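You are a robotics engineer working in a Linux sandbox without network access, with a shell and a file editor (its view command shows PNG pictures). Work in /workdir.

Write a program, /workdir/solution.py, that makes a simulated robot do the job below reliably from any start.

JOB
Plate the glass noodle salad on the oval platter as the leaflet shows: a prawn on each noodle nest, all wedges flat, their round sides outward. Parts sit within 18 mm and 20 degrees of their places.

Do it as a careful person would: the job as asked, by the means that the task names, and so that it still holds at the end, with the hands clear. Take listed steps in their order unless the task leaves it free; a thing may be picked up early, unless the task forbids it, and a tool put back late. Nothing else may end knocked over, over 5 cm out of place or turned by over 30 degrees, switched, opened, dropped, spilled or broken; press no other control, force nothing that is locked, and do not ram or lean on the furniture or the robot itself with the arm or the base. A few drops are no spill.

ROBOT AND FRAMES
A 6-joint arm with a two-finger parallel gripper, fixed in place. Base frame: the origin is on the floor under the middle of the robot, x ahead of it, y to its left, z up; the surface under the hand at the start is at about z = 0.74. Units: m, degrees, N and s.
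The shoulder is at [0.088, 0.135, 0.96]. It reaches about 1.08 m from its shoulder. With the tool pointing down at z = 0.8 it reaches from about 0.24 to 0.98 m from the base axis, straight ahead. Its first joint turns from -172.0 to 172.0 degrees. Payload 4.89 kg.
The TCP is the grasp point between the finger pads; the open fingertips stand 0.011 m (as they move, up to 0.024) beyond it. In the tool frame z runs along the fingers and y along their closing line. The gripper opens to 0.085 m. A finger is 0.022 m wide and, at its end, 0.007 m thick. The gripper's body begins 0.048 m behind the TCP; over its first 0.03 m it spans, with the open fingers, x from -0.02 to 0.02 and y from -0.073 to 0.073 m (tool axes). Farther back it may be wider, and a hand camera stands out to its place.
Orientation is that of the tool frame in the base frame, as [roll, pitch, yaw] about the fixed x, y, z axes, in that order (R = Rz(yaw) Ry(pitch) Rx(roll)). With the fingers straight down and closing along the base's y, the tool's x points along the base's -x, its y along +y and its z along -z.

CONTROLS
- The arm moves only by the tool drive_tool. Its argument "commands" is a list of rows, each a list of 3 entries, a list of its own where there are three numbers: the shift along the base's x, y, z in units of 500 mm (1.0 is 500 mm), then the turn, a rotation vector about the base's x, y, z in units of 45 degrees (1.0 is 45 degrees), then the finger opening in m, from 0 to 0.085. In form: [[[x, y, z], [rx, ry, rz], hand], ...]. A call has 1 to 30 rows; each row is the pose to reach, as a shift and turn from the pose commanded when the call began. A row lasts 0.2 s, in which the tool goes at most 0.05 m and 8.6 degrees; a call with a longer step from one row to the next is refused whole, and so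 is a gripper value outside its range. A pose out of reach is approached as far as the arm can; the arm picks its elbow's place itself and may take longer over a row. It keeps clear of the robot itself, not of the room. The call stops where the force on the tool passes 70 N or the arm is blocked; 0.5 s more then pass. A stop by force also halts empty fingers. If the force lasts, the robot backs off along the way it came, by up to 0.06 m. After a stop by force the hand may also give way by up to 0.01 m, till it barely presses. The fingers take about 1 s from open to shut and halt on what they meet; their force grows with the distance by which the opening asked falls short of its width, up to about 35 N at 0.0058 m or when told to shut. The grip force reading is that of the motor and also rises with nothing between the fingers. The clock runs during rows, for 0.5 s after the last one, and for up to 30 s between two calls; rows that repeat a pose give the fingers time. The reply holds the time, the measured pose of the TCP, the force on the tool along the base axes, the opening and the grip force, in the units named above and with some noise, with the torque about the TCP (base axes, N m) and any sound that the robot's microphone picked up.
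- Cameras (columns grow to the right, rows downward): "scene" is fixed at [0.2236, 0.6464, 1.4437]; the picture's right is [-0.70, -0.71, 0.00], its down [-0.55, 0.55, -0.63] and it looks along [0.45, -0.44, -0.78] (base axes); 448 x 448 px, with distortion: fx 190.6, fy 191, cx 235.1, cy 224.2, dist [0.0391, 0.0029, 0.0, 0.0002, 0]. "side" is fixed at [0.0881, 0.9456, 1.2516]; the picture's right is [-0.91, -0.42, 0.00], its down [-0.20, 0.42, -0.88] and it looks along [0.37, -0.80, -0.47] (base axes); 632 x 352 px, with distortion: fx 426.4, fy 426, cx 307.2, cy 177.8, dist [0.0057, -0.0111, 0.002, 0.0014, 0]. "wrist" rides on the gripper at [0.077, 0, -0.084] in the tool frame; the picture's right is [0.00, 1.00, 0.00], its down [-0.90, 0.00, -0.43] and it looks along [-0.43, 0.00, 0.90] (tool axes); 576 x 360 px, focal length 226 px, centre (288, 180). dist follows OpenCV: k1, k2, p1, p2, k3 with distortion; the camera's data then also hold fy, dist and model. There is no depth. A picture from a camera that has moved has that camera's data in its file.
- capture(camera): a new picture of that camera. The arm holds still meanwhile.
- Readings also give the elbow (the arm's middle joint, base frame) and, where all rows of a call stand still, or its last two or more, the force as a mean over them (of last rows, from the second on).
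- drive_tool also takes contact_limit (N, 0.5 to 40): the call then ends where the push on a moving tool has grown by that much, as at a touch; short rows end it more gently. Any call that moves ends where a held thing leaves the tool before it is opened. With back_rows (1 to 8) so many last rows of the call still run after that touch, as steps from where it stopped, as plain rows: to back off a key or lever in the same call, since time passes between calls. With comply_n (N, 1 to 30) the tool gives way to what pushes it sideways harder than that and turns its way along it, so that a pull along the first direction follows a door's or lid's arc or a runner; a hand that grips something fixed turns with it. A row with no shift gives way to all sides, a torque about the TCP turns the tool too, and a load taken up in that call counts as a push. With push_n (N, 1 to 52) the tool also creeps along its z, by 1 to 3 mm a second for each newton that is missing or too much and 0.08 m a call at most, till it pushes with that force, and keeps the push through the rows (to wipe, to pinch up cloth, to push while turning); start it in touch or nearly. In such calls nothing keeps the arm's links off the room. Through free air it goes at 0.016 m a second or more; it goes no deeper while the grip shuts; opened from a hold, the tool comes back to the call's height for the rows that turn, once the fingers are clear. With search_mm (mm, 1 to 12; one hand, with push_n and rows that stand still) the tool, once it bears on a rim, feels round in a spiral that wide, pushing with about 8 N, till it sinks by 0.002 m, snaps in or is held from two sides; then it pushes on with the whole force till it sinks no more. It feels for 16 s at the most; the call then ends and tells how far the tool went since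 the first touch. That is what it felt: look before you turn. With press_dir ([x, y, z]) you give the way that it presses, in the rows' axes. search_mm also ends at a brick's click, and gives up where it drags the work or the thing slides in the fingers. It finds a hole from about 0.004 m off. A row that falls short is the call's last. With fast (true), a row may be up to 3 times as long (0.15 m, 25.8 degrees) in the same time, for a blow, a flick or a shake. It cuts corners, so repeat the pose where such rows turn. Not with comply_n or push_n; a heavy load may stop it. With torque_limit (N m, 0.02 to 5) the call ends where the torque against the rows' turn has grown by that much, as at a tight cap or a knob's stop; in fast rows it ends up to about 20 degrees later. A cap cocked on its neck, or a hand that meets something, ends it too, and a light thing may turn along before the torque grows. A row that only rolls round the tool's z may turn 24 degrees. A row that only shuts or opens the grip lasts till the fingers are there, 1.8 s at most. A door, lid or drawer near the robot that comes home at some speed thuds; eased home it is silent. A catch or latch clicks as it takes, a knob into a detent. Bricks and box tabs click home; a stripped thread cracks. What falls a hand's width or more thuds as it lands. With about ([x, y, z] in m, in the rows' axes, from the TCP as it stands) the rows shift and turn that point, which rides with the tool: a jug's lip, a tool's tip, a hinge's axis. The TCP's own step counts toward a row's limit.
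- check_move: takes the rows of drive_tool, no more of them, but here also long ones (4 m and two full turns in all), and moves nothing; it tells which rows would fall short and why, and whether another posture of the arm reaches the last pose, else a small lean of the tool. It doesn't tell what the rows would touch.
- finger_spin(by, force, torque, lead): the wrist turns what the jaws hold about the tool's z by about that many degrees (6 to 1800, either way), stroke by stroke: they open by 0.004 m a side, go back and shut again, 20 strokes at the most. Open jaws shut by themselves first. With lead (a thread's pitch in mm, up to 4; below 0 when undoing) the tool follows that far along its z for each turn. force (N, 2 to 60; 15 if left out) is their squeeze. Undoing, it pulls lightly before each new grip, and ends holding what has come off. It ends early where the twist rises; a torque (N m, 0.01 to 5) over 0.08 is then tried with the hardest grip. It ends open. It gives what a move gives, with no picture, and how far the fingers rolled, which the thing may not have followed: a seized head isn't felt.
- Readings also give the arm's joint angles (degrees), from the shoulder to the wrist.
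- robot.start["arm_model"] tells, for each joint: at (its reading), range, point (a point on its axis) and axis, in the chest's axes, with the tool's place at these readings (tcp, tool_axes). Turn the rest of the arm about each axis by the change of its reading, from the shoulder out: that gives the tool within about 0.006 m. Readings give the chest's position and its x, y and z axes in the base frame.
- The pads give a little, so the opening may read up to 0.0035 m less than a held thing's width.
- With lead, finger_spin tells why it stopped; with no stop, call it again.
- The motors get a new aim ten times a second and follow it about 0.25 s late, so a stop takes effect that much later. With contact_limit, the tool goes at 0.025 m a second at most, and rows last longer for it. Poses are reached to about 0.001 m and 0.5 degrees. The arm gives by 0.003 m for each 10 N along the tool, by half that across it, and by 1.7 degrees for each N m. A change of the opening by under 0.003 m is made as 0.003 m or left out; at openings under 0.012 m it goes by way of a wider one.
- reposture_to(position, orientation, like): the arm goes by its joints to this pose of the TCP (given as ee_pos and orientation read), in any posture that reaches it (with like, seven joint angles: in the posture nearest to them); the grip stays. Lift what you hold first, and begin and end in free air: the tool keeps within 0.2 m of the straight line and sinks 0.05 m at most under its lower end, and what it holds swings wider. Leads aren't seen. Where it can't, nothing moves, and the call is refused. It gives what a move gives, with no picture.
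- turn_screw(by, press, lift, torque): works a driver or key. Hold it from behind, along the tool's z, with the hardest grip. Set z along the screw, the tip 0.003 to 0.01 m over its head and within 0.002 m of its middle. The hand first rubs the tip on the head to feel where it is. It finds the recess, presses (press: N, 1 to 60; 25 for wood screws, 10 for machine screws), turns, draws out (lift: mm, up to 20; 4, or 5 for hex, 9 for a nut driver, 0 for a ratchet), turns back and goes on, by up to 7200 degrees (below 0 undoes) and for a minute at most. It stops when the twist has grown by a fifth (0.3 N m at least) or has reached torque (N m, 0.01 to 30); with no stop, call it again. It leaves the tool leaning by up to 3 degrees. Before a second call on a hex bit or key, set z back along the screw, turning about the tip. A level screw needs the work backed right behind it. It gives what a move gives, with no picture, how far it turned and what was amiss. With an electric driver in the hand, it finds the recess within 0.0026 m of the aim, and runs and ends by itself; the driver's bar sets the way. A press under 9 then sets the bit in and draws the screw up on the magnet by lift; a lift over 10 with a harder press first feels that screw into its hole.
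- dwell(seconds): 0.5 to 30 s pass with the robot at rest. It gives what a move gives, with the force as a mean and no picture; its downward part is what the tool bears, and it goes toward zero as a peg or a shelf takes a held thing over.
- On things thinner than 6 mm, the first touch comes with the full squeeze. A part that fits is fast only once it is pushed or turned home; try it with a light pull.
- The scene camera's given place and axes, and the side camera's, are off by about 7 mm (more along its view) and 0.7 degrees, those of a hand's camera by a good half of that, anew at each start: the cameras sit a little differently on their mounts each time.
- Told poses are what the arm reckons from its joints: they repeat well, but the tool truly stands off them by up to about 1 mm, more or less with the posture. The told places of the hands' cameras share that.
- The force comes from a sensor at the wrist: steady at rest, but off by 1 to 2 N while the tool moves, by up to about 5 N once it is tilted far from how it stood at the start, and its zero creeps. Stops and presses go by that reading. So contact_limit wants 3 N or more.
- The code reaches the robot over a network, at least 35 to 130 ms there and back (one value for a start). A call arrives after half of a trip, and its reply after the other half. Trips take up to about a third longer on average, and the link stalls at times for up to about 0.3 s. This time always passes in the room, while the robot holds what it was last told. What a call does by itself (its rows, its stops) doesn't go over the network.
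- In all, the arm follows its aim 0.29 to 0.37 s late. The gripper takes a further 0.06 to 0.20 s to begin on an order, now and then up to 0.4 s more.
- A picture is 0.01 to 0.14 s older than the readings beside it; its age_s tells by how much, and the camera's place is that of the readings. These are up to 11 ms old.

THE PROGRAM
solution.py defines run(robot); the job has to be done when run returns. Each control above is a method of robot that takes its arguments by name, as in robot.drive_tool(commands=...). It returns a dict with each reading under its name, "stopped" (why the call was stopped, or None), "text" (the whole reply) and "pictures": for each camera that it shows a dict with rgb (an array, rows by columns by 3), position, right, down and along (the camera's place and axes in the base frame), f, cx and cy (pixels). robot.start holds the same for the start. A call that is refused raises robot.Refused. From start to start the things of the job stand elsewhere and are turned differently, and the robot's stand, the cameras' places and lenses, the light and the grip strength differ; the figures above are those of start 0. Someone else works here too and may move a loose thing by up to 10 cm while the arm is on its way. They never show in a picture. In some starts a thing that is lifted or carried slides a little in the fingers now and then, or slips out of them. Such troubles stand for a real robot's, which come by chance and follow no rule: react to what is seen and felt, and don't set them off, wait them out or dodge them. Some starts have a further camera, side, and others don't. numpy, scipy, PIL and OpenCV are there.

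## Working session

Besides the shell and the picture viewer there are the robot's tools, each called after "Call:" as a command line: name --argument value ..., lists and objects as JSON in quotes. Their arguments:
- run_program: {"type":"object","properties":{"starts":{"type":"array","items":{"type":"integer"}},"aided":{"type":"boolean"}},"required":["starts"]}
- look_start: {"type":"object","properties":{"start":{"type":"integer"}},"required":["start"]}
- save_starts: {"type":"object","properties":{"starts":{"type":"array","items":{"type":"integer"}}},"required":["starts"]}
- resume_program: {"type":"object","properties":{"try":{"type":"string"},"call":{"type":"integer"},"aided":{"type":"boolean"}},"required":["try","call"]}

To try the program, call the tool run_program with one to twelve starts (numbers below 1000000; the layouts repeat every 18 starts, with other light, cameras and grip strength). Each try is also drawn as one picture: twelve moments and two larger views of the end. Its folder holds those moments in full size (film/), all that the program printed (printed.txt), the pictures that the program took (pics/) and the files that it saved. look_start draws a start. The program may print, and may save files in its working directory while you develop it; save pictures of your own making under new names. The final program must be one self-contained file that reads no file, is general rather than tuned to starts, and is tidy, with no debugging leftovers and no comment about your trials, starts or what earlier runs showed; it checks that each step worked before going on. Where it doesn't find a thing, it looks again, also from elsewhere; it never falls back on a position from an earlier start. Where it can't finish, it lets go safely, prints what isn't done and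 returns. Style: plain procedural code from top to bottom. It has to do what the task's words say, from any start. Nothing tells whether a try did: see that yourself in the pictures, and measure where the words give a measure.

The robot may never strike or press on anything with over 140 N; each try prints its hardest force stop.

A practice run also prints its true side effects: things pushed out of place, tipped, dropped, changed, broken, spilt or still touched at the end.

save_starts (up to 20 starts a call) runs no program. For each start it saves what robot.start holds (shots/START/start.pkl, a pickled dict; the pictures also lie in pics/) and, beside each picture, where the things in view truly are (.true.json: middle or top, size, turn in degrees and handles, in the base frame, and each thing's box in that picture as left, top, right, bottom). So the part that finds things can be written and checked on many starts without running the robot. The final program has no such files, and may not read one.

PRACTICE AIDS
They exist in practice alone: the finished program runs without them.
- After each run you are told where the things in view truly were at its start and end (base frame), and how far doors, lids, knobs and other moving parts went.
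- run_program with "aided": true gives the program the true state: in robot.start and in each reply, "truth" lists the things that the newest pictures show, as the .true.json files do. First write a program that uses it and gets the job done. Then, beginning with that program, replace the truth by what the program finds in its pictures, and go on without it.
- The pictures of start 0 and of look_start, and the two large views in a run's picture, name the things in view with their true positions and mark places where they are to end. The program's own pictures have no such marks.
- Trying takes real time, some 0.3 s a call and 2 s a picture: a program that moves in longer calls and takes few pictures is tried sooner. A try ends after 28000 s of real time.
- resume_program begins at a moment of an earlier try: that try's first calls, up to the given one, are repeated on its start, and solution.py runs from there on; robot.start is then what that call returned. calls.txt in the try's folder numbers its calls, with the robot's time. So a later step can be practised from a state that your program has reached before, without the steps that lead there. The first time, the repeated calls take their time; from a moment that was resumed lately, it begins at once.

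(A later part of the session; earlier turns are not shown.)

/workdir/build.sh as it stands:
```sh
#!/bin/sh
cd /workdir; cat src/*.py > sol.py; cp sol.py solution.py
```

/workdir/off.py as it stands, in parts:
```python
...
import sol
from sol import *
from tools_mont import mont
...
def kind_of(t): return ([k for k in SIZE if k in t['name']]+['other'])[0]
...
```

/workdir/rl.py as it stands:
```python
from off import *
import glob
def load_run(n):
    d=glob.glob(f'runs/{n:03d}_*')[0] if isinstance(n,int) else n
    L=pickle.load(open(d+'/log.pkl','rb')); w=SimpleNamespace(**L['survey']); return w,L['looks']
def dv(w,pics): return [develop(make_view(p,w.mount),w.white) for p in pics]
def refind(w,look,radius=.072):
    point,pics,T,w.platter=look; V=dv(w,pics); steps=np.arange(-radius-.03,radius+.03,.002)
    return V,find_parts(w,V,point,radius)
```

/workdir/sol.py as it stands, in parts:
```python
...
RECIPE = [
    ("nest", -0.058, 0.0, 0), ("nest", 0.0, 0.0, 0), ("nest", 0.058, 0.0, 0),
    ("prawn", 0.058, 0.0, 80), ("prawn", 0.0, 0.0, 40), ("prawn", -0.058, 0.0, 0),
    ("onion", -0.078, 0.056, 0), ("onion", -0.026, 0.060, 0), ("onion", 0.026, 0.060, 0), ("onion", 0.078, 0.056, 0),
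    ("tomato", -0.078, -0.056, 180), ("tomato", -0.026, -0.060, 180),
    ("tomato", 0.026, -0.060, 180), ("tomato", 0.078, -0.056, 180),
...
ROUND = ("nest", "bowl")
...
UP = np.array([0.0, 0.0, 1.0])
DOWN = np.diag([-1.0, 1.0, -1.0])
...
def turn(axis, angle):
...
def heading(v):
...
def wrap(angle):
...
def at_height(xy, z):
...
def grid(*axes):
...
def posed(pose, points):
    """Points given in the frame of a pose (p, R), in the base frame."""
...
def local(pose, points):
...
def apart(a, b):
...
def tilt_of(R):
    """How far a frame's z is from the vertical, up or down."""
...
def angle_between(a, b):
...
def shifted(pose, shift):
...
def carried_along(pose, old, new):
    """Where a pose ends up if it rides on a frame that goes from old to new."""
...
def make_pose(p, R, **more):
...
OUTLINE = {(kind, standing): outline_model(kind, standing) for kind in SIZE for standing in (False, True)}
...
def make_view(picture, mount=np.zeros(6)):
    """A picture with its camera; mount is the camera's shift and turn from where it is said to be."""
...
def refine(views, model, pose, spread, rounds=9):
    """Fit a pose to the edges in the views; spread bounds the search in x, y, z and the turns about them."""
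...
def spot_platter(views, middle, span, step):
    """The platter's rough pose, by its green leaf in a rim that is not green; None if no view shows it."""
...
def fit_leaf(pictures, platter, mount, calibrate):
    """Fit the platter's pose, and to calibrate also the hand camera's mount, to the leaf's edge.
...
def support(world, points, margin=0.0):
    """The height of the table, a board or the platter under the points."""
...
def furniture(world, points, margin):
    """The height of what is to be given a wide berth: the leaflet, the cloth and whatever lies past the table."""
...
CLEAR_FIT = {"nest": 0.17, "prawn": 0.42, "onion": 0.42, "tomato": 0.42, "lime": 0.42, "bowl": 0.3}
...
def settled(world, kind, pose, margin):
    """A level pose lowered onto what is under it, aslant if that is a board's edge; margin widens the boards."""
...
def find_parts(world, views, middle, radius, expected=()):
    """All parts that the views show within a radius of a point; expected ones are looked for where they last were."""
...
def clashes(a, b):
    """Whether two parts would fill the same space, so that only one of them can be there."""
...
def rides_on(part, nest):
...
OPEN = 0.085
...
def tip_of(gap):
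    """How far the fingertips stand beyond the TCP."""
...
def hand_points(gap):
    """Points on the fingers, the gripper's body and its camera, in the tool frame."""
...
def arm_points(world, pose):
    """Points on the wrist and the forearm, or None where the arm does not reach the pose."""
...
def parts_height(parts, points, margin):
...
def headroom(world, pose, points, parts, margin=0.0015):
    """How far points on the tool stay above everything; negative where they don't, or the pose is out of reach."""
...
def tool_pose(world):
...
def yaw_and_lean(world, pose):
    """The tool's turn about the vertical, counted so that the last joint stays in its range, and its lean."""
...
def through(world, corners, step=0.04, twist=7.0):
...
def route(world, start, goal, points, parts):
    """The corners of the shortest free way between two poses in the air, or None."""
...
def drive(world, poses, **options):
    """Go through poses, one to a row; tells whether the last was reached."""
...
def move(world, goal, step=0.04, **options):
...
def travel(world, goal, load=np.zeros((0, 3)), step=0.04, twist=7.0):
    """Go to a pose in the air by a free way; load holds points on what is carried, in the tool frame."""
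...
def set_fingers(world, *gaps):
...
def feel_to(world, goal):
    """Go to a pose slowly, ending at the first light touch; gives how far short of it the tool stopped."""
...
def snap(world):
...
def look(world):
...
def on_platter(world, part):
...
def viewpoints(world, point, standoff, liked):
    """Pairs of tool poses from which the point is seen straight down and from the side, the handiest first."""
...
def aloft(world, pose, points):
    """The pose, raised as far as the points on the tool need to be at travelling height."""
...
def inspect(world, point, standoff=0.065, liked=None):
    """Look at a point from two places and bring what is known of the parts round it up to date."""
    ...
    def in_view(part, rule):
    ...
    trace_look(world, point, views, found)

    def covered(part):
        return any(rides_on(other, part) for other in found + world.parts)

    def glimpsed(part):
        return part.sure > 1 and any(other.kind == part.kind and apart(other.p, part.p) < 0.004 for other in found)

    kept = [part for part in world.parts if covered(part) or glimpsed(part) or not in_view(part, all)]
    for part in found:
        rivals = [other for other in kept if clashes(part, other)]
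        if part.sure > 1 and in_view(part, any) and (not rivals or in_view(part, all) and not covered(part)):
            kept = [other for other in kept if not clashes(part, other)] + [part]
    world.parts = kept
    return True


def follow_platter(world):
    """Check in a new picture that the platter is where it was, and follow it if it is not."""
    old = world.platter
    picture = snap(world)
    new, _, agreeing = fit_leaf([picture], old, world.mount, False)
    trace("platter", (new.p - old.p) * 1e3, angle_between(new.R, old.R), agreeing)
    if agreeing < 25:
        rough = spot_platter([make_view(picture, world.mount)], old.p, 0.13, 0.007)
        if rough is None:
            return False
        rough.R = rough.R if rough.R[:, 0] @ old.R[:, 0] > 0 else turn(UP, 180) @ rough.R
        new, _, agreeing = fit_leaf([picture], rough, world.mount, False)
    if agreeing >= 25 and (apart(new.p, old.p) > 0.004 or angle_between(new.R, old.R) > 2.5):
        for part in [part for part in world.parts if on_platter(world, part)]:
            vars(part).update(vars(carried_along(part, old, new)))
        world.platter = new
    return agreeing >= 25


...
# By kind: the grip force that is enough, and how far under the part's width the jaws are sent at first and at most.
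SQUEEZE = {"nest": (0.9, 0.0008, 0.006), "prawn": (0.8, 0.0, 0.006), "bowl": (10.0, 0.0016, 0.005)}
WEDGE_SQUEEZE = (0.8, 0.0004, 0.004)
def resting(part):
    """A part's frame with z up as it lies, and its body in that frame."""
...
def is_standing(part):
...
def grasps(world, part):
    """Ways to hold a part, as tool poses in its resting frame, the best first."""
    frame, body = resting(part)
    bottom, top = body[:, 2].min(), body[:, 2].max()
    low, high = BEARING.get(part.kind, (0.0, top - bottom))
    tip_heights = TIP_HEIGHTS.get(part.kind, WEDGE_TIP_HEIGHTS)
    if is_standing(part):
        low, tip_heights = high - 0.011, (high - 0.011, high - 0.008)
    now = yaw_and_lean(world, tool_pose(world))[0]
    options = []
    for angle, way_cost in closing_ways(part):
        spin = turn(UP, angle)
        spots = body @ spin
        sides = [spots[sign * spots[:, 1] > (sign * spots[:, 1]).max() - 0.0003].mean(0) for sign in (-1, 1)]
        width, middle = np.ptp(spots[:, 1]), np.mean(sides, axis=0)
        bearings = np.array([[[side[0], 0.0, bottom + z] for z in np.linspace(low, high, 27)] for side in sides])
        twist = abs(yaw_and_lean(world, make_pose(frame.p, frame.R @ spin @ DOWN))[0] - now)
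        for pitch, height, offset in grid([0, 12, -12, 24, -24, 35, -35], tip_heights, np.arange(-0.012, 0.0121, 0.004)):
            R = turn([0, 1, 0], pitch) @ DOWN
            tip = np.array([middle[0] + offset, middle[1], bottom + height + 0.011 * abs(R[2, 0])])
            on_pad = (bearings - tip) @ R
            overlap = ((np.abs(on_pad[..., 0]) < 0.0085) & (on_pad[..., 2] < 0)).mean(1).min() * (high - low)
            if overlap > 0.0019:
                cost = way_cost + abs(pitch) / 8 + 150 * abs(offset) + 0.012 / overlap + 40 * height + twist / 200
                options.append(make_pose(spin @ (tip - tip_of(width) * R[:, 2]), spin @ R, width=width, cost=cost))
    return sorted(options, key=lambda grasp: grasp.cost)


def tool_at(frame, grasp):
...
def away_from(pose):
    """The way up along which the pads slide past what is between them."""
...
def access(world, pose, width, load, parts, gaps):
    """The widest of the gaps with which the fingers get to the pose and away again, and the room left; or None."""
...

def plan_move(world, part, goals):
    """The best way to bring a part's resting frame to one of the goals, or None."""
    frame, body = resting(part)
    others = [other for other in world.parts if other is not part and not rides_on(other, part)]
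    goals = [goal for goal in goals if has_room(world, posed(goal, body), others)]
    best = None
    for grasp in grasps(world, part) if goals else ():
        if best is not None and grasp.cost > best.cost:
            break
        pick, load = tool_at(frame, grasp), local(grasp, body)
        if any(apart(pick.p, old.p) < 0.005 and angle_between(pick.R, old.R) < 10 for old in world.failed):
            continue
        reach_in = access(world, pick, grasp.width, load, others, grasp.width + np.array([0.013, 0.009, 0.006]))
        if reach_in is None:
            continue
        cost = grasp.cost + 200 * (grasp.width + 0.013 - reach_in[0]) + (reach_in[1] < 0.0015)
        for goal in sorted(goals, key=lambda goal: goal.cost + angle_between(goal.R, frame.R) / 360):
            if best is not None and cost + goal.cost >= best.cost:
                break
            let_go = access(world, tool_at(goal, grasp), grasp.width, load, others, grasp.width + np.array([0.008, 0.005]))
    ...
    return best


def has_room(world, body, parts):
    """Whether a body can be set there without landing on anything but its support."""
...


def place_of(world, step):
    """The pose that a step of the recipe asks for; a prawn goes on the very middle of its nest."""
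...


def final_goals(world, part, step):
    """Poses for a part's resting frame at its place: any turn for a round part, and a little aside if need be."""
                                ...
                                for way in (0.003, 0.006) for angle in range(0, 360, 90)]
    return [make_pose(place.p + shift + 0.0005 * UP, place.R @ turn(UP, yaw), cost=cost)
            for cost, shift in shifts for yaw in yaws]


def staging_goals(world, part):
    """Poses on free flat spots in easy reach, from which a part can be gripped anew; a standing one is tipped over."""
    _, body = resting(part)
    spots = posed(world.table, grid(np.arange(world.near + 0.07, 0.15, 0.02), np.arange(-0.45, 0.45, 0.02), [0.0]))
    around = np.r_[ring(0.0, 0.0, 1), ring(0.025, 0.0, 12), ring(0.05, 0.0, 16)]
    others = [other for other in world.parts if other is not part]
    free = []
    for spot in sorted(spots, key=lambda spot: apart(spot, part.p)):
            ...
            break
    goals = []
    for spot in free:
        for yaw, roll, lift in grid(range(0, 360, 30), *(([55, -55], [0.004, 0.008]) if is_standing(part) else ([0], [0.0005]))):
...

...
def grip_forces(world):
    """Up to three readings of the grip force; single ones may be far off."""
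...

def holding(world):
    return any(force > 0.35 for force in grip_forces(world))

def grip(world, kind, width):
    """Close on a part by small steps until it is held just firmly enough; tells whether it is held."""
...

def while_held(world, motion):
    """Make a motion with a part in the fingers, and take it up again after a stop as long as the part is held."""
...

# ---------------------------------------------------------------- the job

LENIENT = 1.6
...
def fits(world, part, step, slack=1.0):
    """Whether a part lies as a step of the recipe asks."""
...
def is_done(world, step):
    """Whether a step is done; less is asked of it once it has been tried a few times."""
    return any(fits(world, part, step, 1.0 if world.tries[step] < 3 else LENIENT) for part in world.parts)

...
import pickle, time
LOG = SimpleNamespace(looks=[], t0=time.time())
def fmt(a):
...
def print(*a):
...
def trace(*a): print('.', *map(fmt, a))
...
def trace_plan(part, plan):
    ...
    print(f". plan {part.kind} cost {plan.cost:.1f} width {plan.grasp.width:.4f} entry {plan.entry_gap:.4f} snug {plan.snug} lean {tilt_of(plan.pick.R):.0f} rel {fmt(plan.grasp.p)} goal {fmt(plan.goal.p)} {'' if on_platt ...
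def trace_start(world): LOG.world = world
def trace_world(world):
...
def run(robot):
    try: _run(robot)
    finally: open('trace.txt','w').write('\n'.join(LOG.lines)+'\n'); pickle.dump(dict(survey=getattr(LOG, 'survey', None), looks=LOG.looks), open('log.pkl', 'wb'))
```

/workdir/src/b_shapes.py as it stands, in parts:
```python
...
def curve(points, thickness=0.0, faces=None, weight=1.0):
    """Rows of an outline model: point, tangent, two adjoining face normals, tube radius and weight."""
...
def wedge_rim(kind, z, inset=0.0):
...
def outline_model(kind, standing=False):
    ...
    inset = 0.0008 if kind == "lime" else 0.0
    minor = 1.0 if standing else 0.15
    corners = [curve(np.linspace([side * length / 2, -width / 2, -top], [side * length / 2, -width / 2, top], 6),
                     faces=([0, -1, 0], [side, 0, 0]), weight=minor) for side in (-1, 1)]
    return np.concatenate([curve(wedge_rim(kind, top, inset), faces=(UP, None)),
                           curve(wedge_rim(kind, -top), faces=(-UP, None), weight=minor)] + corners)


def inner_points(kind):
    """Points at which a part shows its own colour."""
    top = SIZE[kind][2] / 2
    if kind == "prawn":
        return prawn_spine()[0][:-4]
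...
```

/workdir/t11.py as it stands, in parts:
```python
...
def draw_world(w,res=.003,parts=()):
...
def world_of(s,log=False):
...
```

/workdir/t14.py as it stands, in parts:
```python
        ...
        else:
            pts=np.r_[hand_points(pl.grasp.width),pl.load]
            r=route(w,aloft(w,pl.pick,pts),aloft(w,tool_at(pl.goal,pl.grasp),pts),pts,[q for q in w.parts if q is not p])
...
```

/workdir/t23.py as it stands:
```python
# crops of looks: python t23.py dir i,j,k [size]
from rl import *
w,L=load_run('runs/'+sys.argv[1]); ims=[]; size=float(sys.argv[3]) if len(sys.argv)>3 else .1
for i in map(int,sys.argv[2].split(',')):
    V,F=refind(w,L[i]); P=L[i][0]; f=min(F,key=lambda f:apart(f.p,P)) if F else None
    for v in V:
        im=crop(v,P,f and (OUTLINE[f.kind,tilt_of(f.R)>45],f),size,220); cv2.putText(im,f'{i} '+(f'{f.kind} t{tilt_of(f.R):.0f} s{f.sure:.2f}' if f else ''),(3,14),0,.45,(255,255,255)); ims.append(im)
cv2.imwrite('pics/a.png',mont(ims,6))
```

View /workdir/pics/a.png

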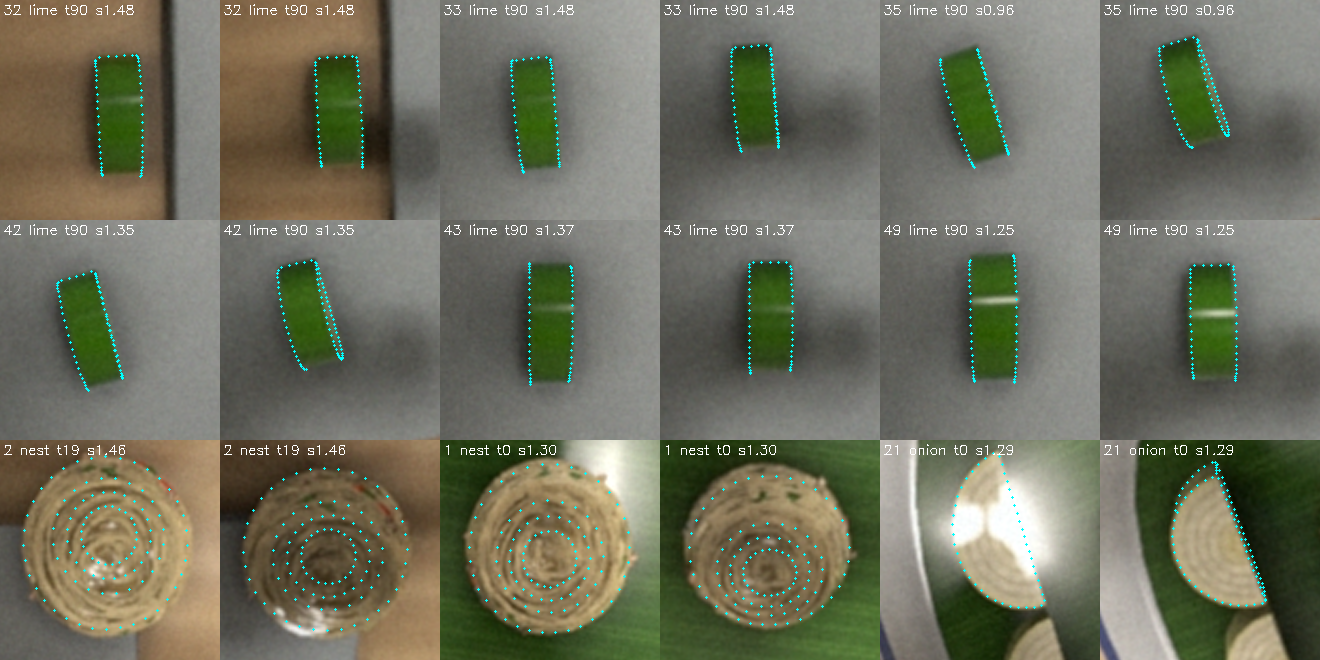

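```bash
cd /workdir && export OMP_NUM_THREADS=1 OPENBLAS_NUM_THREADS=1 && python - <<'E'
p='src/b_shapes.py'; s=open(p).read()
a=s.index('    minor = 1.0 if standing'); b=s.index('def inner_points')
s=s[:a]+'''    minor = 1.0 if standing else 0.15
    edges = [curve(wedge_rim(kind, top, inset), faces=(UP, None)), curve(wedge_rim(kind, -top), faces=(-UP, None), weight=minor)]
    for side in (-1, 1):
        axis = np.linspace([0, -width / 2, side * top], [0, -width / 2, -side * top], 9)
        edges.append(curve(axis + [side * length / 2, 0, 0], faces=([0, -1, 0], [side, 0, 0]), weight=minor if standing else 0.1))
        if standing:
            edges.append(curve(axis, length / 2, faces=2 * [[-side, 0.12, 0]]))
    return np.concatenate(edges)


'''+s[b:]
open(p,'w').write(s)
E
./build.sh; python t23.py 009_start17 32,33,35,42,43,49,10,4,30 .07; python - <<'E'
from rl import *
w,L=load_run('runs/009_start17')
for i in (4,10,30,32,33,35,42,43,49):
    V,F=refind(w,L[i]); print(i,[(f.p.round(3),round(tilt_of(f.R)),round(f.R[2,1]),round(f.sure,2)) for f in F if f.kind=='lime'])
E
```

```text
4 [(array([0.739, 0.193, 0.749]), 90, 1, np.float64(1.15))]
10 [(array([0.74 , 0.193, 0.749]), 90, 1, np.float64(1.29))]
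30 [(array([0.66 , 0.198, 0.756]), 0, 0, np.float64(1.87)), (array([0.739, 0.193, 0.749]), 90, 1, np.float64(1.57))]
32 [(array([0.739, 0.193, 0.749]), 90, 1, np.float64(1.41))]
33 [(array([0.69 , 0.243, 0.759]), 90, 1, np.float64(1.39))]
35 [(array([0.687, 0.24 , 0.759]), 90, 1, np.float64(1.35))]
42 [(array([0.689, 0.239, 0.759]), 90, 1, np.float64(1.35))]
43 [(array([0.689, 0.239, 0.759]), 90, 1, np.float64(1.38))]
49 [(array([0.688, 0.237, 0.759]), 90, 1, np.float64(1.35))]
```

View /workdir/pics/a.png

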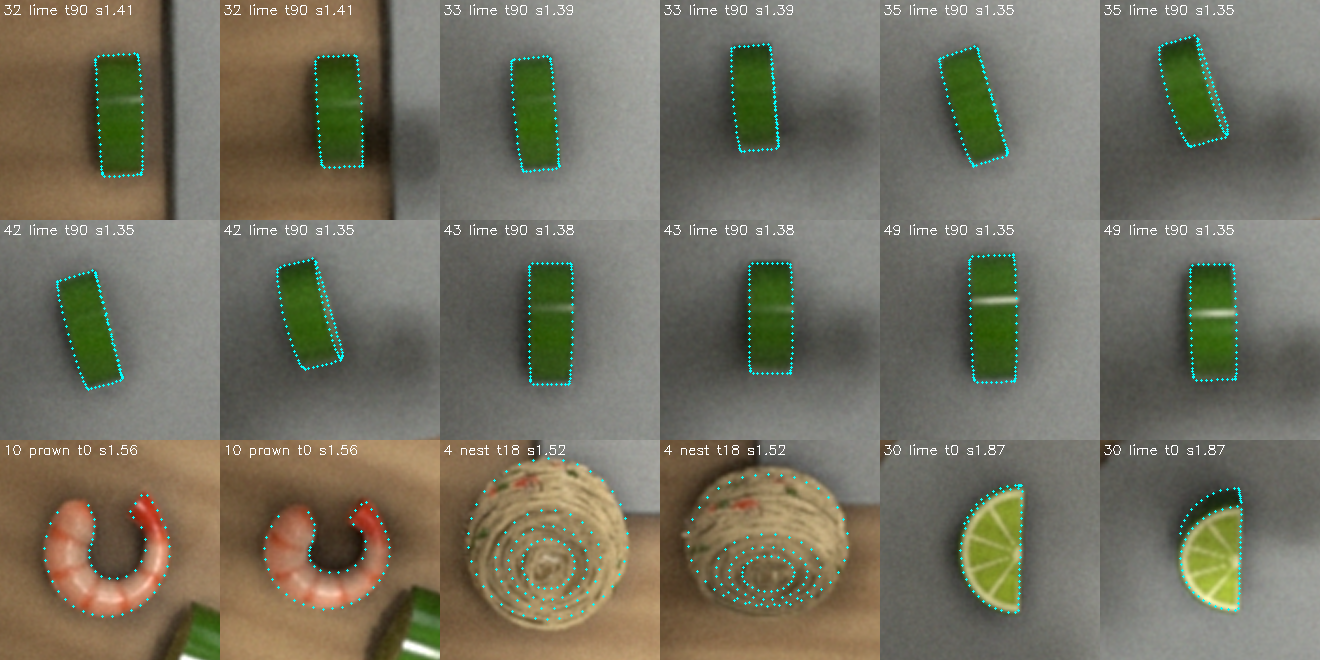

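```bash
cd /workdir && cat runs/009_*/trace.txt runs/010_*/*.txt | grep -E "^\. (short|placed|down|touch)" | sed -E 's/[-0-9.]+//g; s/\[[, ]*\]//g' | sort | uniq -c | sort -rn | head -20; grep -h -E "^\. (short|placed)" runs/009_*/trace.txt | grep -v None | cut -c1-220 | head -30; grep -h "^\. placed" runs/009_*/trace.txt | awk '{print $3}' | sort -n | awk '{a[NR]=$1} END{print a[1],a[int(NR/2)],a[NR]}'
```

```text
     92  down  None  
     82  placed  None  
      7  short stopped in row : the force on the tool changed by as much as was asked; the commanded pose now lies on the row's line, as far along as the tool got        
      5  short stopped in row : the held thing left the tool; the commanded pose is now the measured one        
      4  touch   stopped in row : the force on the tool changed by as much as was asked; the commanded pose now lies on the row's line, as far along as the tool got
      3  short None        
      3  placed  stopped in row : the force on the tool changed by as much as was asked; the commanded pose now lies on the row's line, as far along as the tool got  
. short stopped in row 15: the force on the tool changed by as much as was asked; the commanded pose now lies on the row's line, as far along as the tool got [0.5235, 0.1355, 0.77] [-0.1, -0.2, 0.5] 0.0 27.1 40.0 [0.0003
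. short stopped in row 3: the held thing left the tool; the commanded pose is now the measured one [0.3267, -0.1273, 0.8061] [-1.3, -0.5, -0.4] 0.0333 0.1 405.9 [-0.0003, -0.0004, 0.0247] [-60.1, -8.5, 0.0, 157.9, 151.1,
. short stopped in row 1: the held thing left the tool; the commanded pose is now the measured one [0.3827, 0.5115, 0.7843] [-0.4, -0.6, -0.9] 0.0189 2.1 687.2 [0.0002, 0.0001, 0.038] [45.1, 32.5, 0.0, 105.7, 138.3, 90.2
. short stopped in row 15: the force on the tool changed by as much as was asked; the commanded pose now lies on the row's line, as far along as the tool got [0.5273, 0.2468, 0.7826] [-0.4, -0.6, 1.1] 0.0499 19.7 1040.3 
. placed 0.0035 stopped in row 15: the force on the tool changed by as much as was asked; the commanded pose now lies on the row's line, as far along as the tool got [-0.4, -0.6, 1.1] 19.7
. short stopped in row 1: the held thing left the tool; the commanded pose is now the measured one [0.5366, -0.1556, 0.7849] [-0.7, -1.0, 0.6] 0.0154 1.9 1214.4 [0.0001, 0.0001, 0.0374] [-33.6, 22.7, 0.0, 123.5, 146.4, 8
. short stopped in row 15: the force on the tool changed by as much as was asked; the commanded pose now lies on the row's line, as far along as the tool got [0.367, 0.4787, 0.7697] [-0.3, 0.2, 0.4] 0.0 17.0 39.8 [0.0001
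. short stopped in row 13: the force on the tool changed by as much as was asked; the commanded pose now lies on the row's line, as far along as the tool got [0.2733, 0.4118, 0.7842] [-0.6, 0.3, 1.1] 0.0509 18.0 1232.2 [
. placed 0.0094 stopped in row 13: the force on the tool changed by as much as was asked; the commanded pose now lies on the row's line, as far along as the tool got [-0.6, 0.3, 1.1] 18.0
. short stopped in row 16: the force on the tool changed by as much as was asked; the commanded pose now lies on the row's line, as far along as the tool got [0.4977, 0.1044, 0.7699] [0.1, -0.2, 1.1] 0.0 23.0 40.0 [-0.00
. short stopped in row 15: the force on the tool changed by as much as was asked; the commanded pose now lies on the row's line, as far along as the tool got [0.4974, 0.1036, 0.7767] [-0.2, -0.1, 0.3] 0.0499 4.6 172.9 [-
. placed 0.0039 stopped in row 15: the force on the tool changed by as much as was asked; the commanded pose now lies on the row's line, as far along as the tool got [-0.2, -0.1, 0.3] 4.6
. short stopped in row 1: the held thing left the tool; the commanded pose is now the measured one [0.6583, 0.4536, 0.7848] [0.1, 0.0, 0.2] 0.0205 2.8 405.8 [-0.0001, 0.0001, 0.0374] [27.0, 47.6, 0.0, 76.5, 124.2, 90.3, 
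. short stopped in row 1: the held thing left the tool; the commanded pose is now the measured one [0.4516, 0.4689, 0.7847] [-0.7, 0.0, 0.2] 0.0205 3.1 441.5 [-0.0002, 0.0, 0.0374] [37.5, 33.0, 0.0, 104.7, 137.9, 90.0, -
. short stopped in row 16: the force on the tool changed by as much as was asked; the commanded pose now lies on the row's line, as far along as the tool got [0.5451, 0.1158, 0.7697] [0.3, -1.3, 0.5] 0.0 22.7 42.3 [-0.00
-0.0009 0.0001 0.0094
```

```bash
cd /workdir && export OMP_NUM_THREADS=1 OPENBLAS_NUM_THREADS=1 && python - <<'E'
p='src/h_grasp.py'; s=open(p).read()
s=s.replace('"bowl": (10.0, 0.0016, 0.005)}','"bowl": (10.0, 0.003, 0.006)}')
a=s.index('def plan_move'); b=s.index('def has_room')
s=s[:a]+'''def release_at(world, part, grasp, goals):
    """The first of the goals at which a part held so can be let go, and the fingers' gap for that; or None."""
    load, others = local(grasp, resting(part)[1]), all_but(world, part)
    for goal in goals:
        way_out = access(world, tool_at(goal, grasp), grasp.width, load, others, grasp.width + np.array([0.008, 0.005]))
        if way_out is not None:
            return goal, way_out[0]
    return None


def plan_move(world, part, goals):
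    """The best way to bring a part's resting frame to one of the goals, or None."""
    frame, body = resting(part)
    best = None
    for grasp in grasps(world, part) if goals else ():
        if best is not None and grasp.cost > best.cost:
            break
        pick = tool_at(frame, grasp)
        gaps = grasp.width + np.array([0.013, 0.009, 0.006])
        way_in = access(world, pick, grasp.width, local(grasp, body), all_but(world, part), gaps)
        if way_in is None:
            continue
        entry_gap, snug = way_in[0], way_in[1] < 0.0015
        failures = sum(apart(pick.p, old.p) < 0.005 and angle_between(pick.R, old.R) < 10 for old in world.failed)
        cost = grasp.cost + 200 * (gaps[0] - entry_gap) + snug + 3 * failures
        release = release_at(world, part, grasp, [goal for goal in goals if best is None or cost + goal.cost < best.cost])
        if release is not None:
            best = SimpleNamespace(part=part, grasp=grasp, pick=pick, entry_gap=entry_gap, snug=snug,
                                   goal=release[0], exit_gap=release[1], cost=cost + release[0].cost)
    return best


def plan_push(world, part):
    """Tool poses by which one pad tips a standing wedge over its far edge, and the fingers' gap; or None."""
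    frame, body = resting(part)
    _, half, top = body.max(0)
    edge, touch = np.array([0, half, -top]), np.array([0, -half, 0.4 * top])
    arc = edge + turn([-1, 0, 0], np.arange(0, 61, 6)) @ (touch - edge)
    tips = np.r_[touch + [[0, -0.003, 0.025], [0, -0.003, 0]], arc]
    others = all_but(world, part)
    for gap, fall, spin in grid([0.06, OPEN, 0.045], [0, 180], [0, 180]):
        way = make_pose(frame.p, frame.R @ turn(UP, fall))
        fallen = posed(way, edge + (body - edge) @ turn([1, 0, 0], 90))
        level = np.ptp(support(world, fallen, 0.003)) < 0.001 and local(world.table, fallen)[:, 0].min() > world.near + 0.015
        poses = [make_pose(posed(way, tip + [0, gap / 2, tip_of(gap)]), way.R @ turn(UP, spin) @ DOWN) for tip in tips]
        if level and has_room(world, fallen, others) and all(headroom(world, pose, hand_points(gap), others) > 0.001 for pose in poses):
            return poses, gap
    return None


def all_but(world, part):
    return [other for other in world.parts if other is not part and not rides_on(other, part)]


'''+s[b:]
s=s.replace('''def place_of(''','''def usable(world, part, goals):
    """The goals that have room for a part, the best first."""
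    frame, body = resting(part)
    goals = [goal for goal in goals if has_room(world, posed(goal, body), all_but(world, part))]
    return sorted(goals, key=lambda goal: goal.cost + angle_between(goal.R, frame.R) / 360)


def place_of(''')
s=s.replace('''    if is_standing(part):
        return []
    place = place_of''','''    if step is None or is_standing(part):
        return []
    place = place_of''')
s=s.replace('''    return [make_pose(place.p + shift + 0.0005 * UP, place.R @ turn(UP, yaw), cost=cost)
            for cost, shift in shifts for yaw in yaws]''','''    return usable(world, part, [make_pose(place.p + shift + 0.0005 * UP, place.R @ turn(UP, yaw), cost=cost)
                                for cost, shift in shifts for yaw in yaws])''')
s=s.replace('from which a part can be gripped anew; a standing one is tipped over."""\n    _, body = resting(part)\n','from which a part can be gripped anew."""\n')
s=s.replace("    others = [other for other in world.parts if other is not part]\n    free = []","    others = all_but(world, part)\n    free = []")
a=s.index('    goals = []\n    for spot in free')
s=s[:a]+'''    rise = 0.0005 - resting(part)[1][:, 2].min()
    return usable(world, part, [make_pose(spot + rise * UP, turn(UP, yaw), cost=apart(spot, part.p))
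                                for spot in free for yaw in range(0, 360, 30)])


'''
open(p,'w').write(s)

p='src/i_main.py'; s=open(p).read()
a=s.index('def holding'); b=s.index('def grip(')
s=s[:a]+s[b:]
a=s.index('def while_held'); b=s.index('# ---------------------------------------------------------------- the job')
s=s[:a]+'''def load_of(plan):
    """Points on the held part, in the tool frame."""
    return local(plan.grasp, resting(plan.part)[1])


def lifted(world, plan, pose):
    """The tool's pose raised until it and the held part are at travelling height."""
    return aloft(world, pose, np.r_[hand_points(world.gap), load_of(plan)])


def still_held(world, plan, view):
    """Whether the part is still between the fingers, by sight or by the grip force; notes how it has slid there."""
    part, tool = plan.part, tool_pose(world)
    frame = carried_along(make_pose(0 * UP, np.eye(3)), plan.grasp, tool)
    expected = make_pose(frame.p, frame.R @ part.stance)
    spread = [0.002, 0.002, 0.001] + 3 * [0 if part.kind in ROUND else 2.5]
    seen = refine([view], OUTLINE[part.kind, is_standing(part)], expected, spread, 12)
    trace_held(world, plan, view, expected, seen)
    return seen.score > 0.6 * CLEAR_FIT[part.kind] or any(force > 0.35 for force in grip_forces(world))


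def persist(motion):
    """Make a motion, and take it up again after a stop that was not a touch; tells whether it got to its end."""
    return any(motion() for _ in range(3))


def withdraw(world, gap):
    """Open the fingers and draw them up to travelling height."""
    if world.gap < gap:
        set_fingers(world, gap)
    here = tool_pose(world)
    clear = shifted(here, 0.025 * away_from(here))
    top = aloft(world, clear, hand_points(gap))
    if not drive(world, through(world, [here, clear, top], 0.012)):
        move(world, top, 0.012)


def reach_down(world, pose, gap):
    """Bring the fingers, opened to a gap, to just above a pose; tells whether they got there."""
    set_fingers(world, gap)
    entry = shifted(pose, 0.025 * away_from(pose))
    return travel(world, aloft(world, entry, hand_points(gap))) and feel_to(world, entry) < 0.004


def tip_over(world, poses, gap):
    """Push a standing wedge over with one pad."""
    if reach_down(world, poses[1], gap) and feel_to(world, poses[1]) < 0.003:
        drive(world, poses[2:], contact_limit=4)
    withdraw(world, gap)


def pick_up(world, plan):
    """Grip a part and lift it to travelling height; tells whether it came along."""
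    part = plan.part
    short = feel_to(world, shifted(plan.pick, -0.0015 * plan.snug * UP)) if reach_down(world, plan.pick, plan.entry_gap) else 1.0
    if world.state["stopped"] and short < 0.004:
        move(world, shifted(tool_pose(world), 0.0008 * UP))
    trace("down", short, world.state["stopped"], (tool_pose(world).p - plan.pick.p) * 1e3, world.state["force"])
    if short >= 0.004 or not grip(world, part.kind, plan.grasp.width):
        withdraw(world, plan.entry_gap)
        return False
    gripped = tool_pose(world)
    plan.grasp.p = plan.grasp.p + (gripped.p[2] - plan.pick.p[2]) * resting(part)[0].R[2]
    world.held = plan
    if persist(lambda: move(world, lifted(world, plan, gripped), 0.012)) and still_held(world, plan, look(world)):
        world.parts = all_but(world, part)
        return True
    put_down(world, gripped, plan.entry_gap)
    return False


def carry(world, plan, step):
    """Take the held part over its goal, and on to a new one if the platter has moved; tells whether it got there."""
    pace = (0.015, 4.0) if plan.part.kind == "bowl" else (0.03, 7.0)
    for _ in range(3):
        over = lifted(world, plan, tool_at(plan.goal, plan.grasp))
        arrived = persist(lambda: travel(world, over, load_of(plan), *pace))
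        platter, grasp, view = world.platter, plan.grasp, look(world)
        if not arrived or not still_held(world, plan, view):
            return False
        if on_platter(world, plan.goal):
            follow_platter(world, view)
        if world.platter is platter and plan.grasp is grasp:
            break
        release = (release_at(world, plan.part, plan.grasp, final_goals(world, plan.part, step))
                   or release_at(world, plan.part, plan.grasp, staging_goals(world, plan.part)))
        if release is None:
            return False
        plan.goal, plan.exit_gap = release
    return True


def put_down(world, pose, gap):
    """Lower the held part until the tool is at the pose or meets something, and let go."""
    persist(lambda: feel_to(world, pose) < 0.002 or "force" in (world.state["stopped"] or ""))
    trace("placed", (tool_pose(world).p - pose.p) * 1e3, world.state["stopped"], world.state["force"], world.state["grip_force"])
    withdraw(world, gap)
    world.held = None


def give_up_hold(world):
    """Set down right here whatever may still be between the fingers."""
    if world.held is not None:
        here = tool_pose(world)
        points = posed(here, np.r_[hand_points(world.gap), load_of(world.held)])
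        floor = np.maximum(support(world, points), parts_height(world.parts, points, 0.002))
        put_down(world, shifted(here, (0.001 - (points[:, 2] - floor).min()) * UP), world.gap + 0.005)


def choose_plan(world, part, step):
    """A move straight to the place of the step if there is one, else to a free spot on the table."""
    return plan_move(world, part, final_goals(world, part, step)) or plan_move(world, part, staging_goals(world, part))


def transfer(world, part, step):
    """Look at a part from near by, move it toward the place of the step or aside, and look at where it has ended."""
    plan = choose_plan(world, part, step)
    inspect(world, part.p, liked=plan and plan.pick.R)
    seen = [other for other in world.parts if other.kind == part.kind and apart(other.p, part.p) < 0.015]
    if not seen:
        print(f"The {part.kind} is not where it seemed to be.")
        inspect(world, part.p, 0.2)
        return
    part = seen[0]
    if step and fits(world, part, step):
        return
    push = plan_push(world, part) if step and is_standing(part) else None
    if push is not None:
        trace("push", push[1], push[0][1].p, push[0][-1].p)
        tip_over(world, *push)
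        inspect(world, part.p)
        return
    plan = choose_plan(world, part, step)
    trace_plan(part, plan)
    if plan is None:
        world.stuck.append(part)
    elif not pick_up(world, plan):
        print(f"The {part.kind} did not come up.")
        world.failed.append(plan.pick)
        inspect(world, part.p)
    elif carry(world, plan, step):
        put_down(world, tool_at(plan.goal, plan.grasp), plan.exit_gap)
        trace_empty(world, plan)
        world.parts.append(make_pose(plan.goal.p, plan.goal.R @ part.stance, kind=part.kind, stance=part.stance, sure=0.0))
        inspect(world, plan.goal.p)
    else:
        print(f"The {part.kind} did not get to its place.")
        give_up_hold(world)
        for spot in np.linspace(at_height(tool_pose(world).p, part.p[2]), part.p, 3):
            inspect(world, spot, 0.12)


'''+s[b:]
s=s.replace("    return any(fits(world, part, step, 1.0 if world.tries[step] < 3 else LENIENT) for part in world.parts)",
"    return any(part.sure > 0 and fits(world, part, step, 1.0 if world.tries[step] < 3 else LENIENT) for part in world.parts)")
open(p,'w').write(s)

p='src/g_survey.py'; s=open(p).read()
s=s.replace('''def follow_platter(world):
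    """Check in a new picture that the platter is where it was, and follow it if it is not."""
    old = world.platter
    picture = snap(world)
    new, _, agreeing = fit_leaf([picture], old''','''def follow_platter(world, view):
    """Check in a view that the platter is where it was, and follow it if it is not."""
    old = world.platter
    new, _, agreeing = fit_leaf([view.picture], old''')
s=s.replace("spot_platter([make_view(picture, world.mount)], old.p","spot_platter([view], old.p").replace("fit_leaf([picture], rough","fit_leaf([view.picture], rough")
s=s.replace("kept = [part for part in world.parts if covered(part) or glimpsed(part) or not in_view(part, all)]",
"kept = [part for part in world.parts if covered(part) or glimpsed(part) or not in_view(part, all) or apart(part.p, point) > 0.075]")
open(p,'w').write(s)

p='src/z_trace.py'; s=open(p).read()
s=s.replace("LOG = SimpleNamespace(looks=[],","LOG = SimpleNamespace(looks=[], held=[],")
s=s.replace("def trace_start","""def trace_held(world, plan, view, expected, seen, tag='held'):
    tool = tool_pose(world); T = world.robot.dwell(seconds=0.5).get('truth')
    LOG.held.append(dict(tag=tag, kind=plan.part.kind, stance=plan.part.stance, picture=view.picture, expected=expected, tool=tool, truth=T, gap=world.gap, time=world.state['time']))
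    T = [t for t in T or [] if plan.part.kind in t['name'] and np.linalg.norm(np.array(t['centre']) - expected.p) < .03]
    true = T and f"true {fmt(np.round((T[0]['centre'] - expected.p) @ tool.R * 1e3, 1))} y{wrap(T[0]['yaw'] - heading(expected.R[:, 0])):.0f} t{T[0]['tilt']}"
    print(f". {tag} {plan.part.kind} {seen.score / CLEAR_FIT[plan.part.kind]:.2f} d{fmt(np.round((seen.p - expected.p) @ tool.R * 1e3, 1))} a{angle_between(seen.R, expected.R):.0f} f{world.state['grip_force']} {true}")
def trace_empty(world, plan):
    global trace_held
    old = trace_held; trace_held = lambda *a: old(*a, tag='empty')
    still_held(world, plan, look(world)); trace_held = old
def trace_start""")
s=s.replace("looks=LOG.looks)","looks=LOG.looks, held=LOG.held)")
open(p,'w').write(s)
E
./build.sh; python -m pyflakes sol.py 2>/dev/null; cat t11.py | head -30; sed -i 's/pts=np.r_\[hand_points(pl.grasp.width),pl.load\]/pts=np.r_[hand_points(pl.grasp.width),load_of(pl)]/' t14.py
```

```text
from off import *
def draw_world(w,res=.003,parts=()):
    xs,ys=np.arange(.6,-.35,-res),np.arange(.85,-.8,-res)
    P=sheet(w.table,xs,ys)+[0,0,.008]
    im,_=mosaic(w.views,P,lambda v,px:sample(v.picture['rgb'],px)); im=im[...,::-1].astype(np.uint8).copy()
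    for m,c in [(support(w,P)>w.table.p[2]+.001,(0,255,255)),(furniture(w,P,0.0)>0,(0,0,255))]:
        im[m&~ndimage.binary_erosion(m)]=c
    for q in parts:
        l=local(w.table,posed(q,BODY[q.kind])); px=np.c_[(ys[0]-l[:,1])/res,(xs[0]-l[:,0])/res]
        cv2.polylines(im,[cv2.convexHull(px.round().astype(np.int32))],True,(255,255,0)); cv2.putText(im,q.kind[0],tuple(px.max(0).astype(int)),0,.4,(255,255,255))
    return im
def world_of(s,log=False):
    D,plat,V,C,white=load(s); t0=time.time()
    sp=spot_platter([make_view(p) for p in D['start']['pictures'].values()],np.array([.3,.15,.746]),.8,.02)
    s2=spot_platter([make_view(D['survey'][1]['pictures']['wrist'])],sp.p,.06,.005)
    p2,m,n=fit_leaf([r['pictures']['wrist'] for r in D['survey']],s2,np.zeros(6),True)
    w=SimpleNamespace(platter=plat,views=V,cloth=None,boards=[],leaflet=None,parts=[])
    t1=time.time(); map_table(w); map_leaflet(w); t2=time.time(); map_boards_and_cloth(w)
    if log: print(s,round(sp.score,2),((sp.p-plat.p)[:2]*1e3).round(),round(s2.score,2),((p2.p-plat.p)[:2]*1e3).round(),n,(rim_white(V,plat)-white).round(2),'hd',round(heading(w.table.R[:,0]),1),np.round([w.near,w.far,w.right,w.left],2),'lf',w.leaflet and round(w.leaflet.score,2),[(b.half*2e3).round() for b in w.boards],np.round([t1-t0,t2-t1,time.time()-t2],1))
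    return D,w,C
if __name__=='__main__':
    ims=[]
    for s in range(18):
        D,w,C=world_of(s,True); ims.append(draw_world(w,.004))
    cv2.imwrite('pics/a.png',mont(ims,4))
```

```bash
cd /workdir && export OMP_NUM_THREADS=1 OPENBLAS_NUM_THREADS=1 && python - <<'E'
p='src/i_main.py'; s=open(p).read()
s=s.replace('''        if world.platter is platter and plan.grasp is grasp:
            break
''','''        if world.platter is platter and plan.grasp is grasp:
            return True
''').replace('''        plan.goal, plan.exit_gap = release
    return True
''','''        plan.goal, plan.exit_gap = release
    return False
''')
open(p,'w').write(s)
E
./build.sh; cat > t14.py <<'E'
from t11 import *
import os
def prep(s):
    f=f'data/plan{s}.pkl'
    if os.path.exists(f): return pickle.load(open(f,'rb'))
    D,w,C=world_of(s); w.state={k:v for k,v in D['start'].items() if k!='pictures'}; w.shoulder=np.array([.06,0,.96]); w.failed=[]; w.gap=OPEN
    if w.platter.R[:,1]@w.table.R[:,0]<0: w.platter.R=turn(UP,180)@w.platter.R
    F=find_parts(w,w.views,w.table.p,.7)
    for t in D['truth'][1:]:
        k=kind_of(t); q=make_pose(t['centre'],turn(UP,t['yaw']))
        if t['tilt']>3: q=min((settled(w,k,q,m) for m in (0,-.003,.003)),key=lambda q:abs(tilt_of(q.R)-t['tilt']))
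        w.parts.append(make_pose(q.p,q.R,kind=k,stance=np.eye(3),tilt=t['tilt'],sure=2))
    for k in('lime','bowl'):
        f=[f for f in F if f.kind==k and not any(clashes(f,o) for o in w.parts)]
        if f: f[0].tilt=round(tilt_of(f[0].R)); w.parts.append(f[0])
    w.views=None; pickle.dump(w,open(f,'wb') if isinstance(f,str) else open(f'data/plan{s}.pkl','wb')); return w
if __name__=='__main__':
  for s in map(int,sys.argv[1:]):
    w=prep(s); out=[] if len(w.parts)==17 else [f'only {len(w.parts)}'];t0=time.time()
    for step in RECIPE:
        c=sorted([p for p in w.parts if p.kind==step[0] and not on_platter(w,p)],key=lambda p:apart(p.p,place_of(w,step).p))
        if not c: continue
        p=c[0]; tag=''
        if is_standing(p): out.append(f'push {plan_push(w,p) is not None}')
        pl=plan_move(w,p,final_goals(w,p,step))
        if pl is None: pl=plan_move(w,p,staging_goals(w,p)); tag='STAGE'
        if pl is None: out.append(f'NONE {p.kind} {p.p.round(3)} t{p.tilt}')
        else:
            pts=np.r_[hand_points(pl.grasp.width),load_of(pl)]
            r=route(w,aloft(w,pl.pick,pts),aloft(w,tool_at(pl.goal,pl.grasp),pts),pts,[q for q in w.parts if q is not p])
            vp=next(viewpoints(w,p.p,.065,pl.pick.R),None)
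            if pl.cost>5.5 or tag or r is None or len(r)>2 or vp is None: out.append(f'{tag}{p.kind}{p.p[:2].round(3)} t{p.tilt} c{pl.cost:.1f} w{pl.grasp.width:.3f} lean{tilt_of(pl.pick.R):.0f} snug{int(pl.snug)} r{r and len(r)} {"NOVIEW" if vp is None else ""}')
        q=place_of(w,step); p.p,p.R,p.stance=q.p,q.R,np.eye(3)
    print(s,round(time.time()-t0),' | '.join(out),flush=True)
E
(python t14.py 0 1 2 3 4 5 6 7 8 > o1.txt 2>&1 &  python t14.py 9 10 11 12 13 14 15 16 17 > o2.txt 2>&1; wait); cat o1.txt o2.txt
```

```text
Traceback (most recent call last):
  File "/workdir/t14.py", line 34, in <module>
    print(s,round(time.time()-t0),' | '.join(out),flush=True)
    ~~~~~^^^^^^^^^^^^^^^^^^^^^^^^^^^^^^^^^^^^^^^^^^^^^^^^^^^^
TypeError: print() got an unexpected keyword argument 'flush'
Traceback (most recent call last):
  File "/workdir/t14.py", line 34, in <module>
    print(s,round(time.time()-t0),' | '.join(out),flush=True)
    ~~~~~^^^^^^^^^^^^^^^^^^^^^^^^^^^^^^^^^^^^^^^^^^^^^^^^^^^^
TypeError: print() got an unexpected keyword argument 'flush'
```

```bash
cd /workdir && export OMP_NUM_THREADS=1 OPENBLAS_NUM_THREADS=1 && sed -i 's/^from sol import \*/from sol import *\nfrom builtins import print/' off.py && (python t14.py 0 1 2 3 4 5 6 7 8 > o1.txt 2>&1 &  python t14.py 9 10 11 12 13 14 15 16 17 > o2.txt 2>&1; wait); cat o1.txt o2.txt
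```

```text
0 3 only 16 | prawn[ 0.323 -0.123] t21 c8.8 w0.038 lean5 snug0 r2  | STAGEonion[0.317 0.492] t0 c12.1 w0.046 lean12 snug1 r2 
1 2 only 16
2 3 
3 2 
4 2 
5 2 
6 2 
7 2 only 16 | tomato[0.373 0.442] t24 c6.8 w0.025 lean0 snug1 r2  | lime[ 0.868 -0.182] t0 c5.9 w0.019 lean24 snug0 r2 
8 2 only 16
9 4 tomato[0.305 0.637] t0 c14.1 w0.046 lean12 snug0 r2 
10 2 onion[0.106 0.992] t0 c5.6 w0.021 lean24 snug0 r2  | tomato[0.017 0.957] t0 c7.0 w0.025 lean35 snug0 r2 
11 3 onion[0.41  0.928] t0 c9.2 w0.021 lean35 snug0 r3 
12 4 onion[-0.001  0.518] t0 c18.5 w0.046 lean12 snug0 r2  | NONE tomato [0.366 0.841 0.746] t0
13 2 prawn[ 0.265 -0.008] t0 c6.5 w0.040 lean24 snug0 r2 
14 2 
15 2 
16 2 only 16
17 3 STAGEonion[0.179 0.856] t21 c3.5 w0.021 lean17 snug0 r2  | push True | STAGElime[0.738 0.193] t90 c2.3 w0.013 lean0 snug0 r2 
```

```bash
cd /workdir && export OMP_NUM_THREADS=1 OPENBLAS_NUM_THREADS=1 && cat > t28.py <<'E'
from t14 import *
D,w0,C=world_of(12); w=prep(12)
im=draw_world(w0,.002,w.parts)
p=[q for q in w.parts if apart(q.p,np.array([.366,.841]))<.01][0]
print('in leaflet frame',local(w.leaflet,p.p),wrap(heading(p.R[:,0])-heading(w.leaflet.R[:,0])))
fr,body=resting(p); from collections import Counter; c=Counter()
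for g in grasps(w,p):
    pk=tool_at(fr,g); arm=arm_points(w,pk); pts=posed(pk,hand_points(g.width+.006))
    r='noreach' if arm is None else 'armfurn' if (arm[:,2]<furniture(w,arm,.02)).any() else 'handfurn' if (pts[:,2]<furniture(w,pts,.012)).any() else 'parts' if (pts[:,2]<parts_height(all_but(w,p),pts,.0015)).any() else 'ok'
    c[r,round(g.width,3),round(yaw_and_lean(w,pk)[0]/10)*10]+=1
print(c)
ims=[]
for t,V in C:
    if apart(np.array(t['centre']),p.p)<.1: ims+=[v.picture['rgb'][...,::-1] for v in V]
sc=[cv2.resize(D['start']['pictures'][k]['rgb'][...,::-1],None,fx=1.4,fy=1.4) for k in D['start']['pictures'] if k!='wrist']
H=np.zeros((1000,1500,3),np.uint8); H[:im.shape[0],:im.shape[1]]=im; H[:sc[0].shape[0],850:850+sc[0].shape[1]]=sc[0]
v=min(w0.views,key=lambda v:np.linalg.norm(v.at-p.p)); H[500:860,:576]=v.picture['rgb'][...,::-1]
if len(sc)>1: x=cv2.resize(sc[1],(632,352)); H[640:992,850:1482]=x
cv2.imwrite('pics/a.png',H)
E
python t28.py
```

```text
in leaflet frame [0.02762593 0.24376221 0.006     ] -96.5634700022865
Counter({('handfurn', np.float64(0.046), 30): 51, ('handfurn', np.float64(0.046), 210): 51, ('handfurn', np.float64(0.025), -60): 39, ('handfurn', np.float64(0.025), 120): 39, ('noreach', np.float64(0.046), 30): 31, ('noreach', np.float64(0.046), 210): 31, ('noreach', np.float64(0.025), -60): 27, ('noreach', np.float64(0.025), 120): 27})
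```

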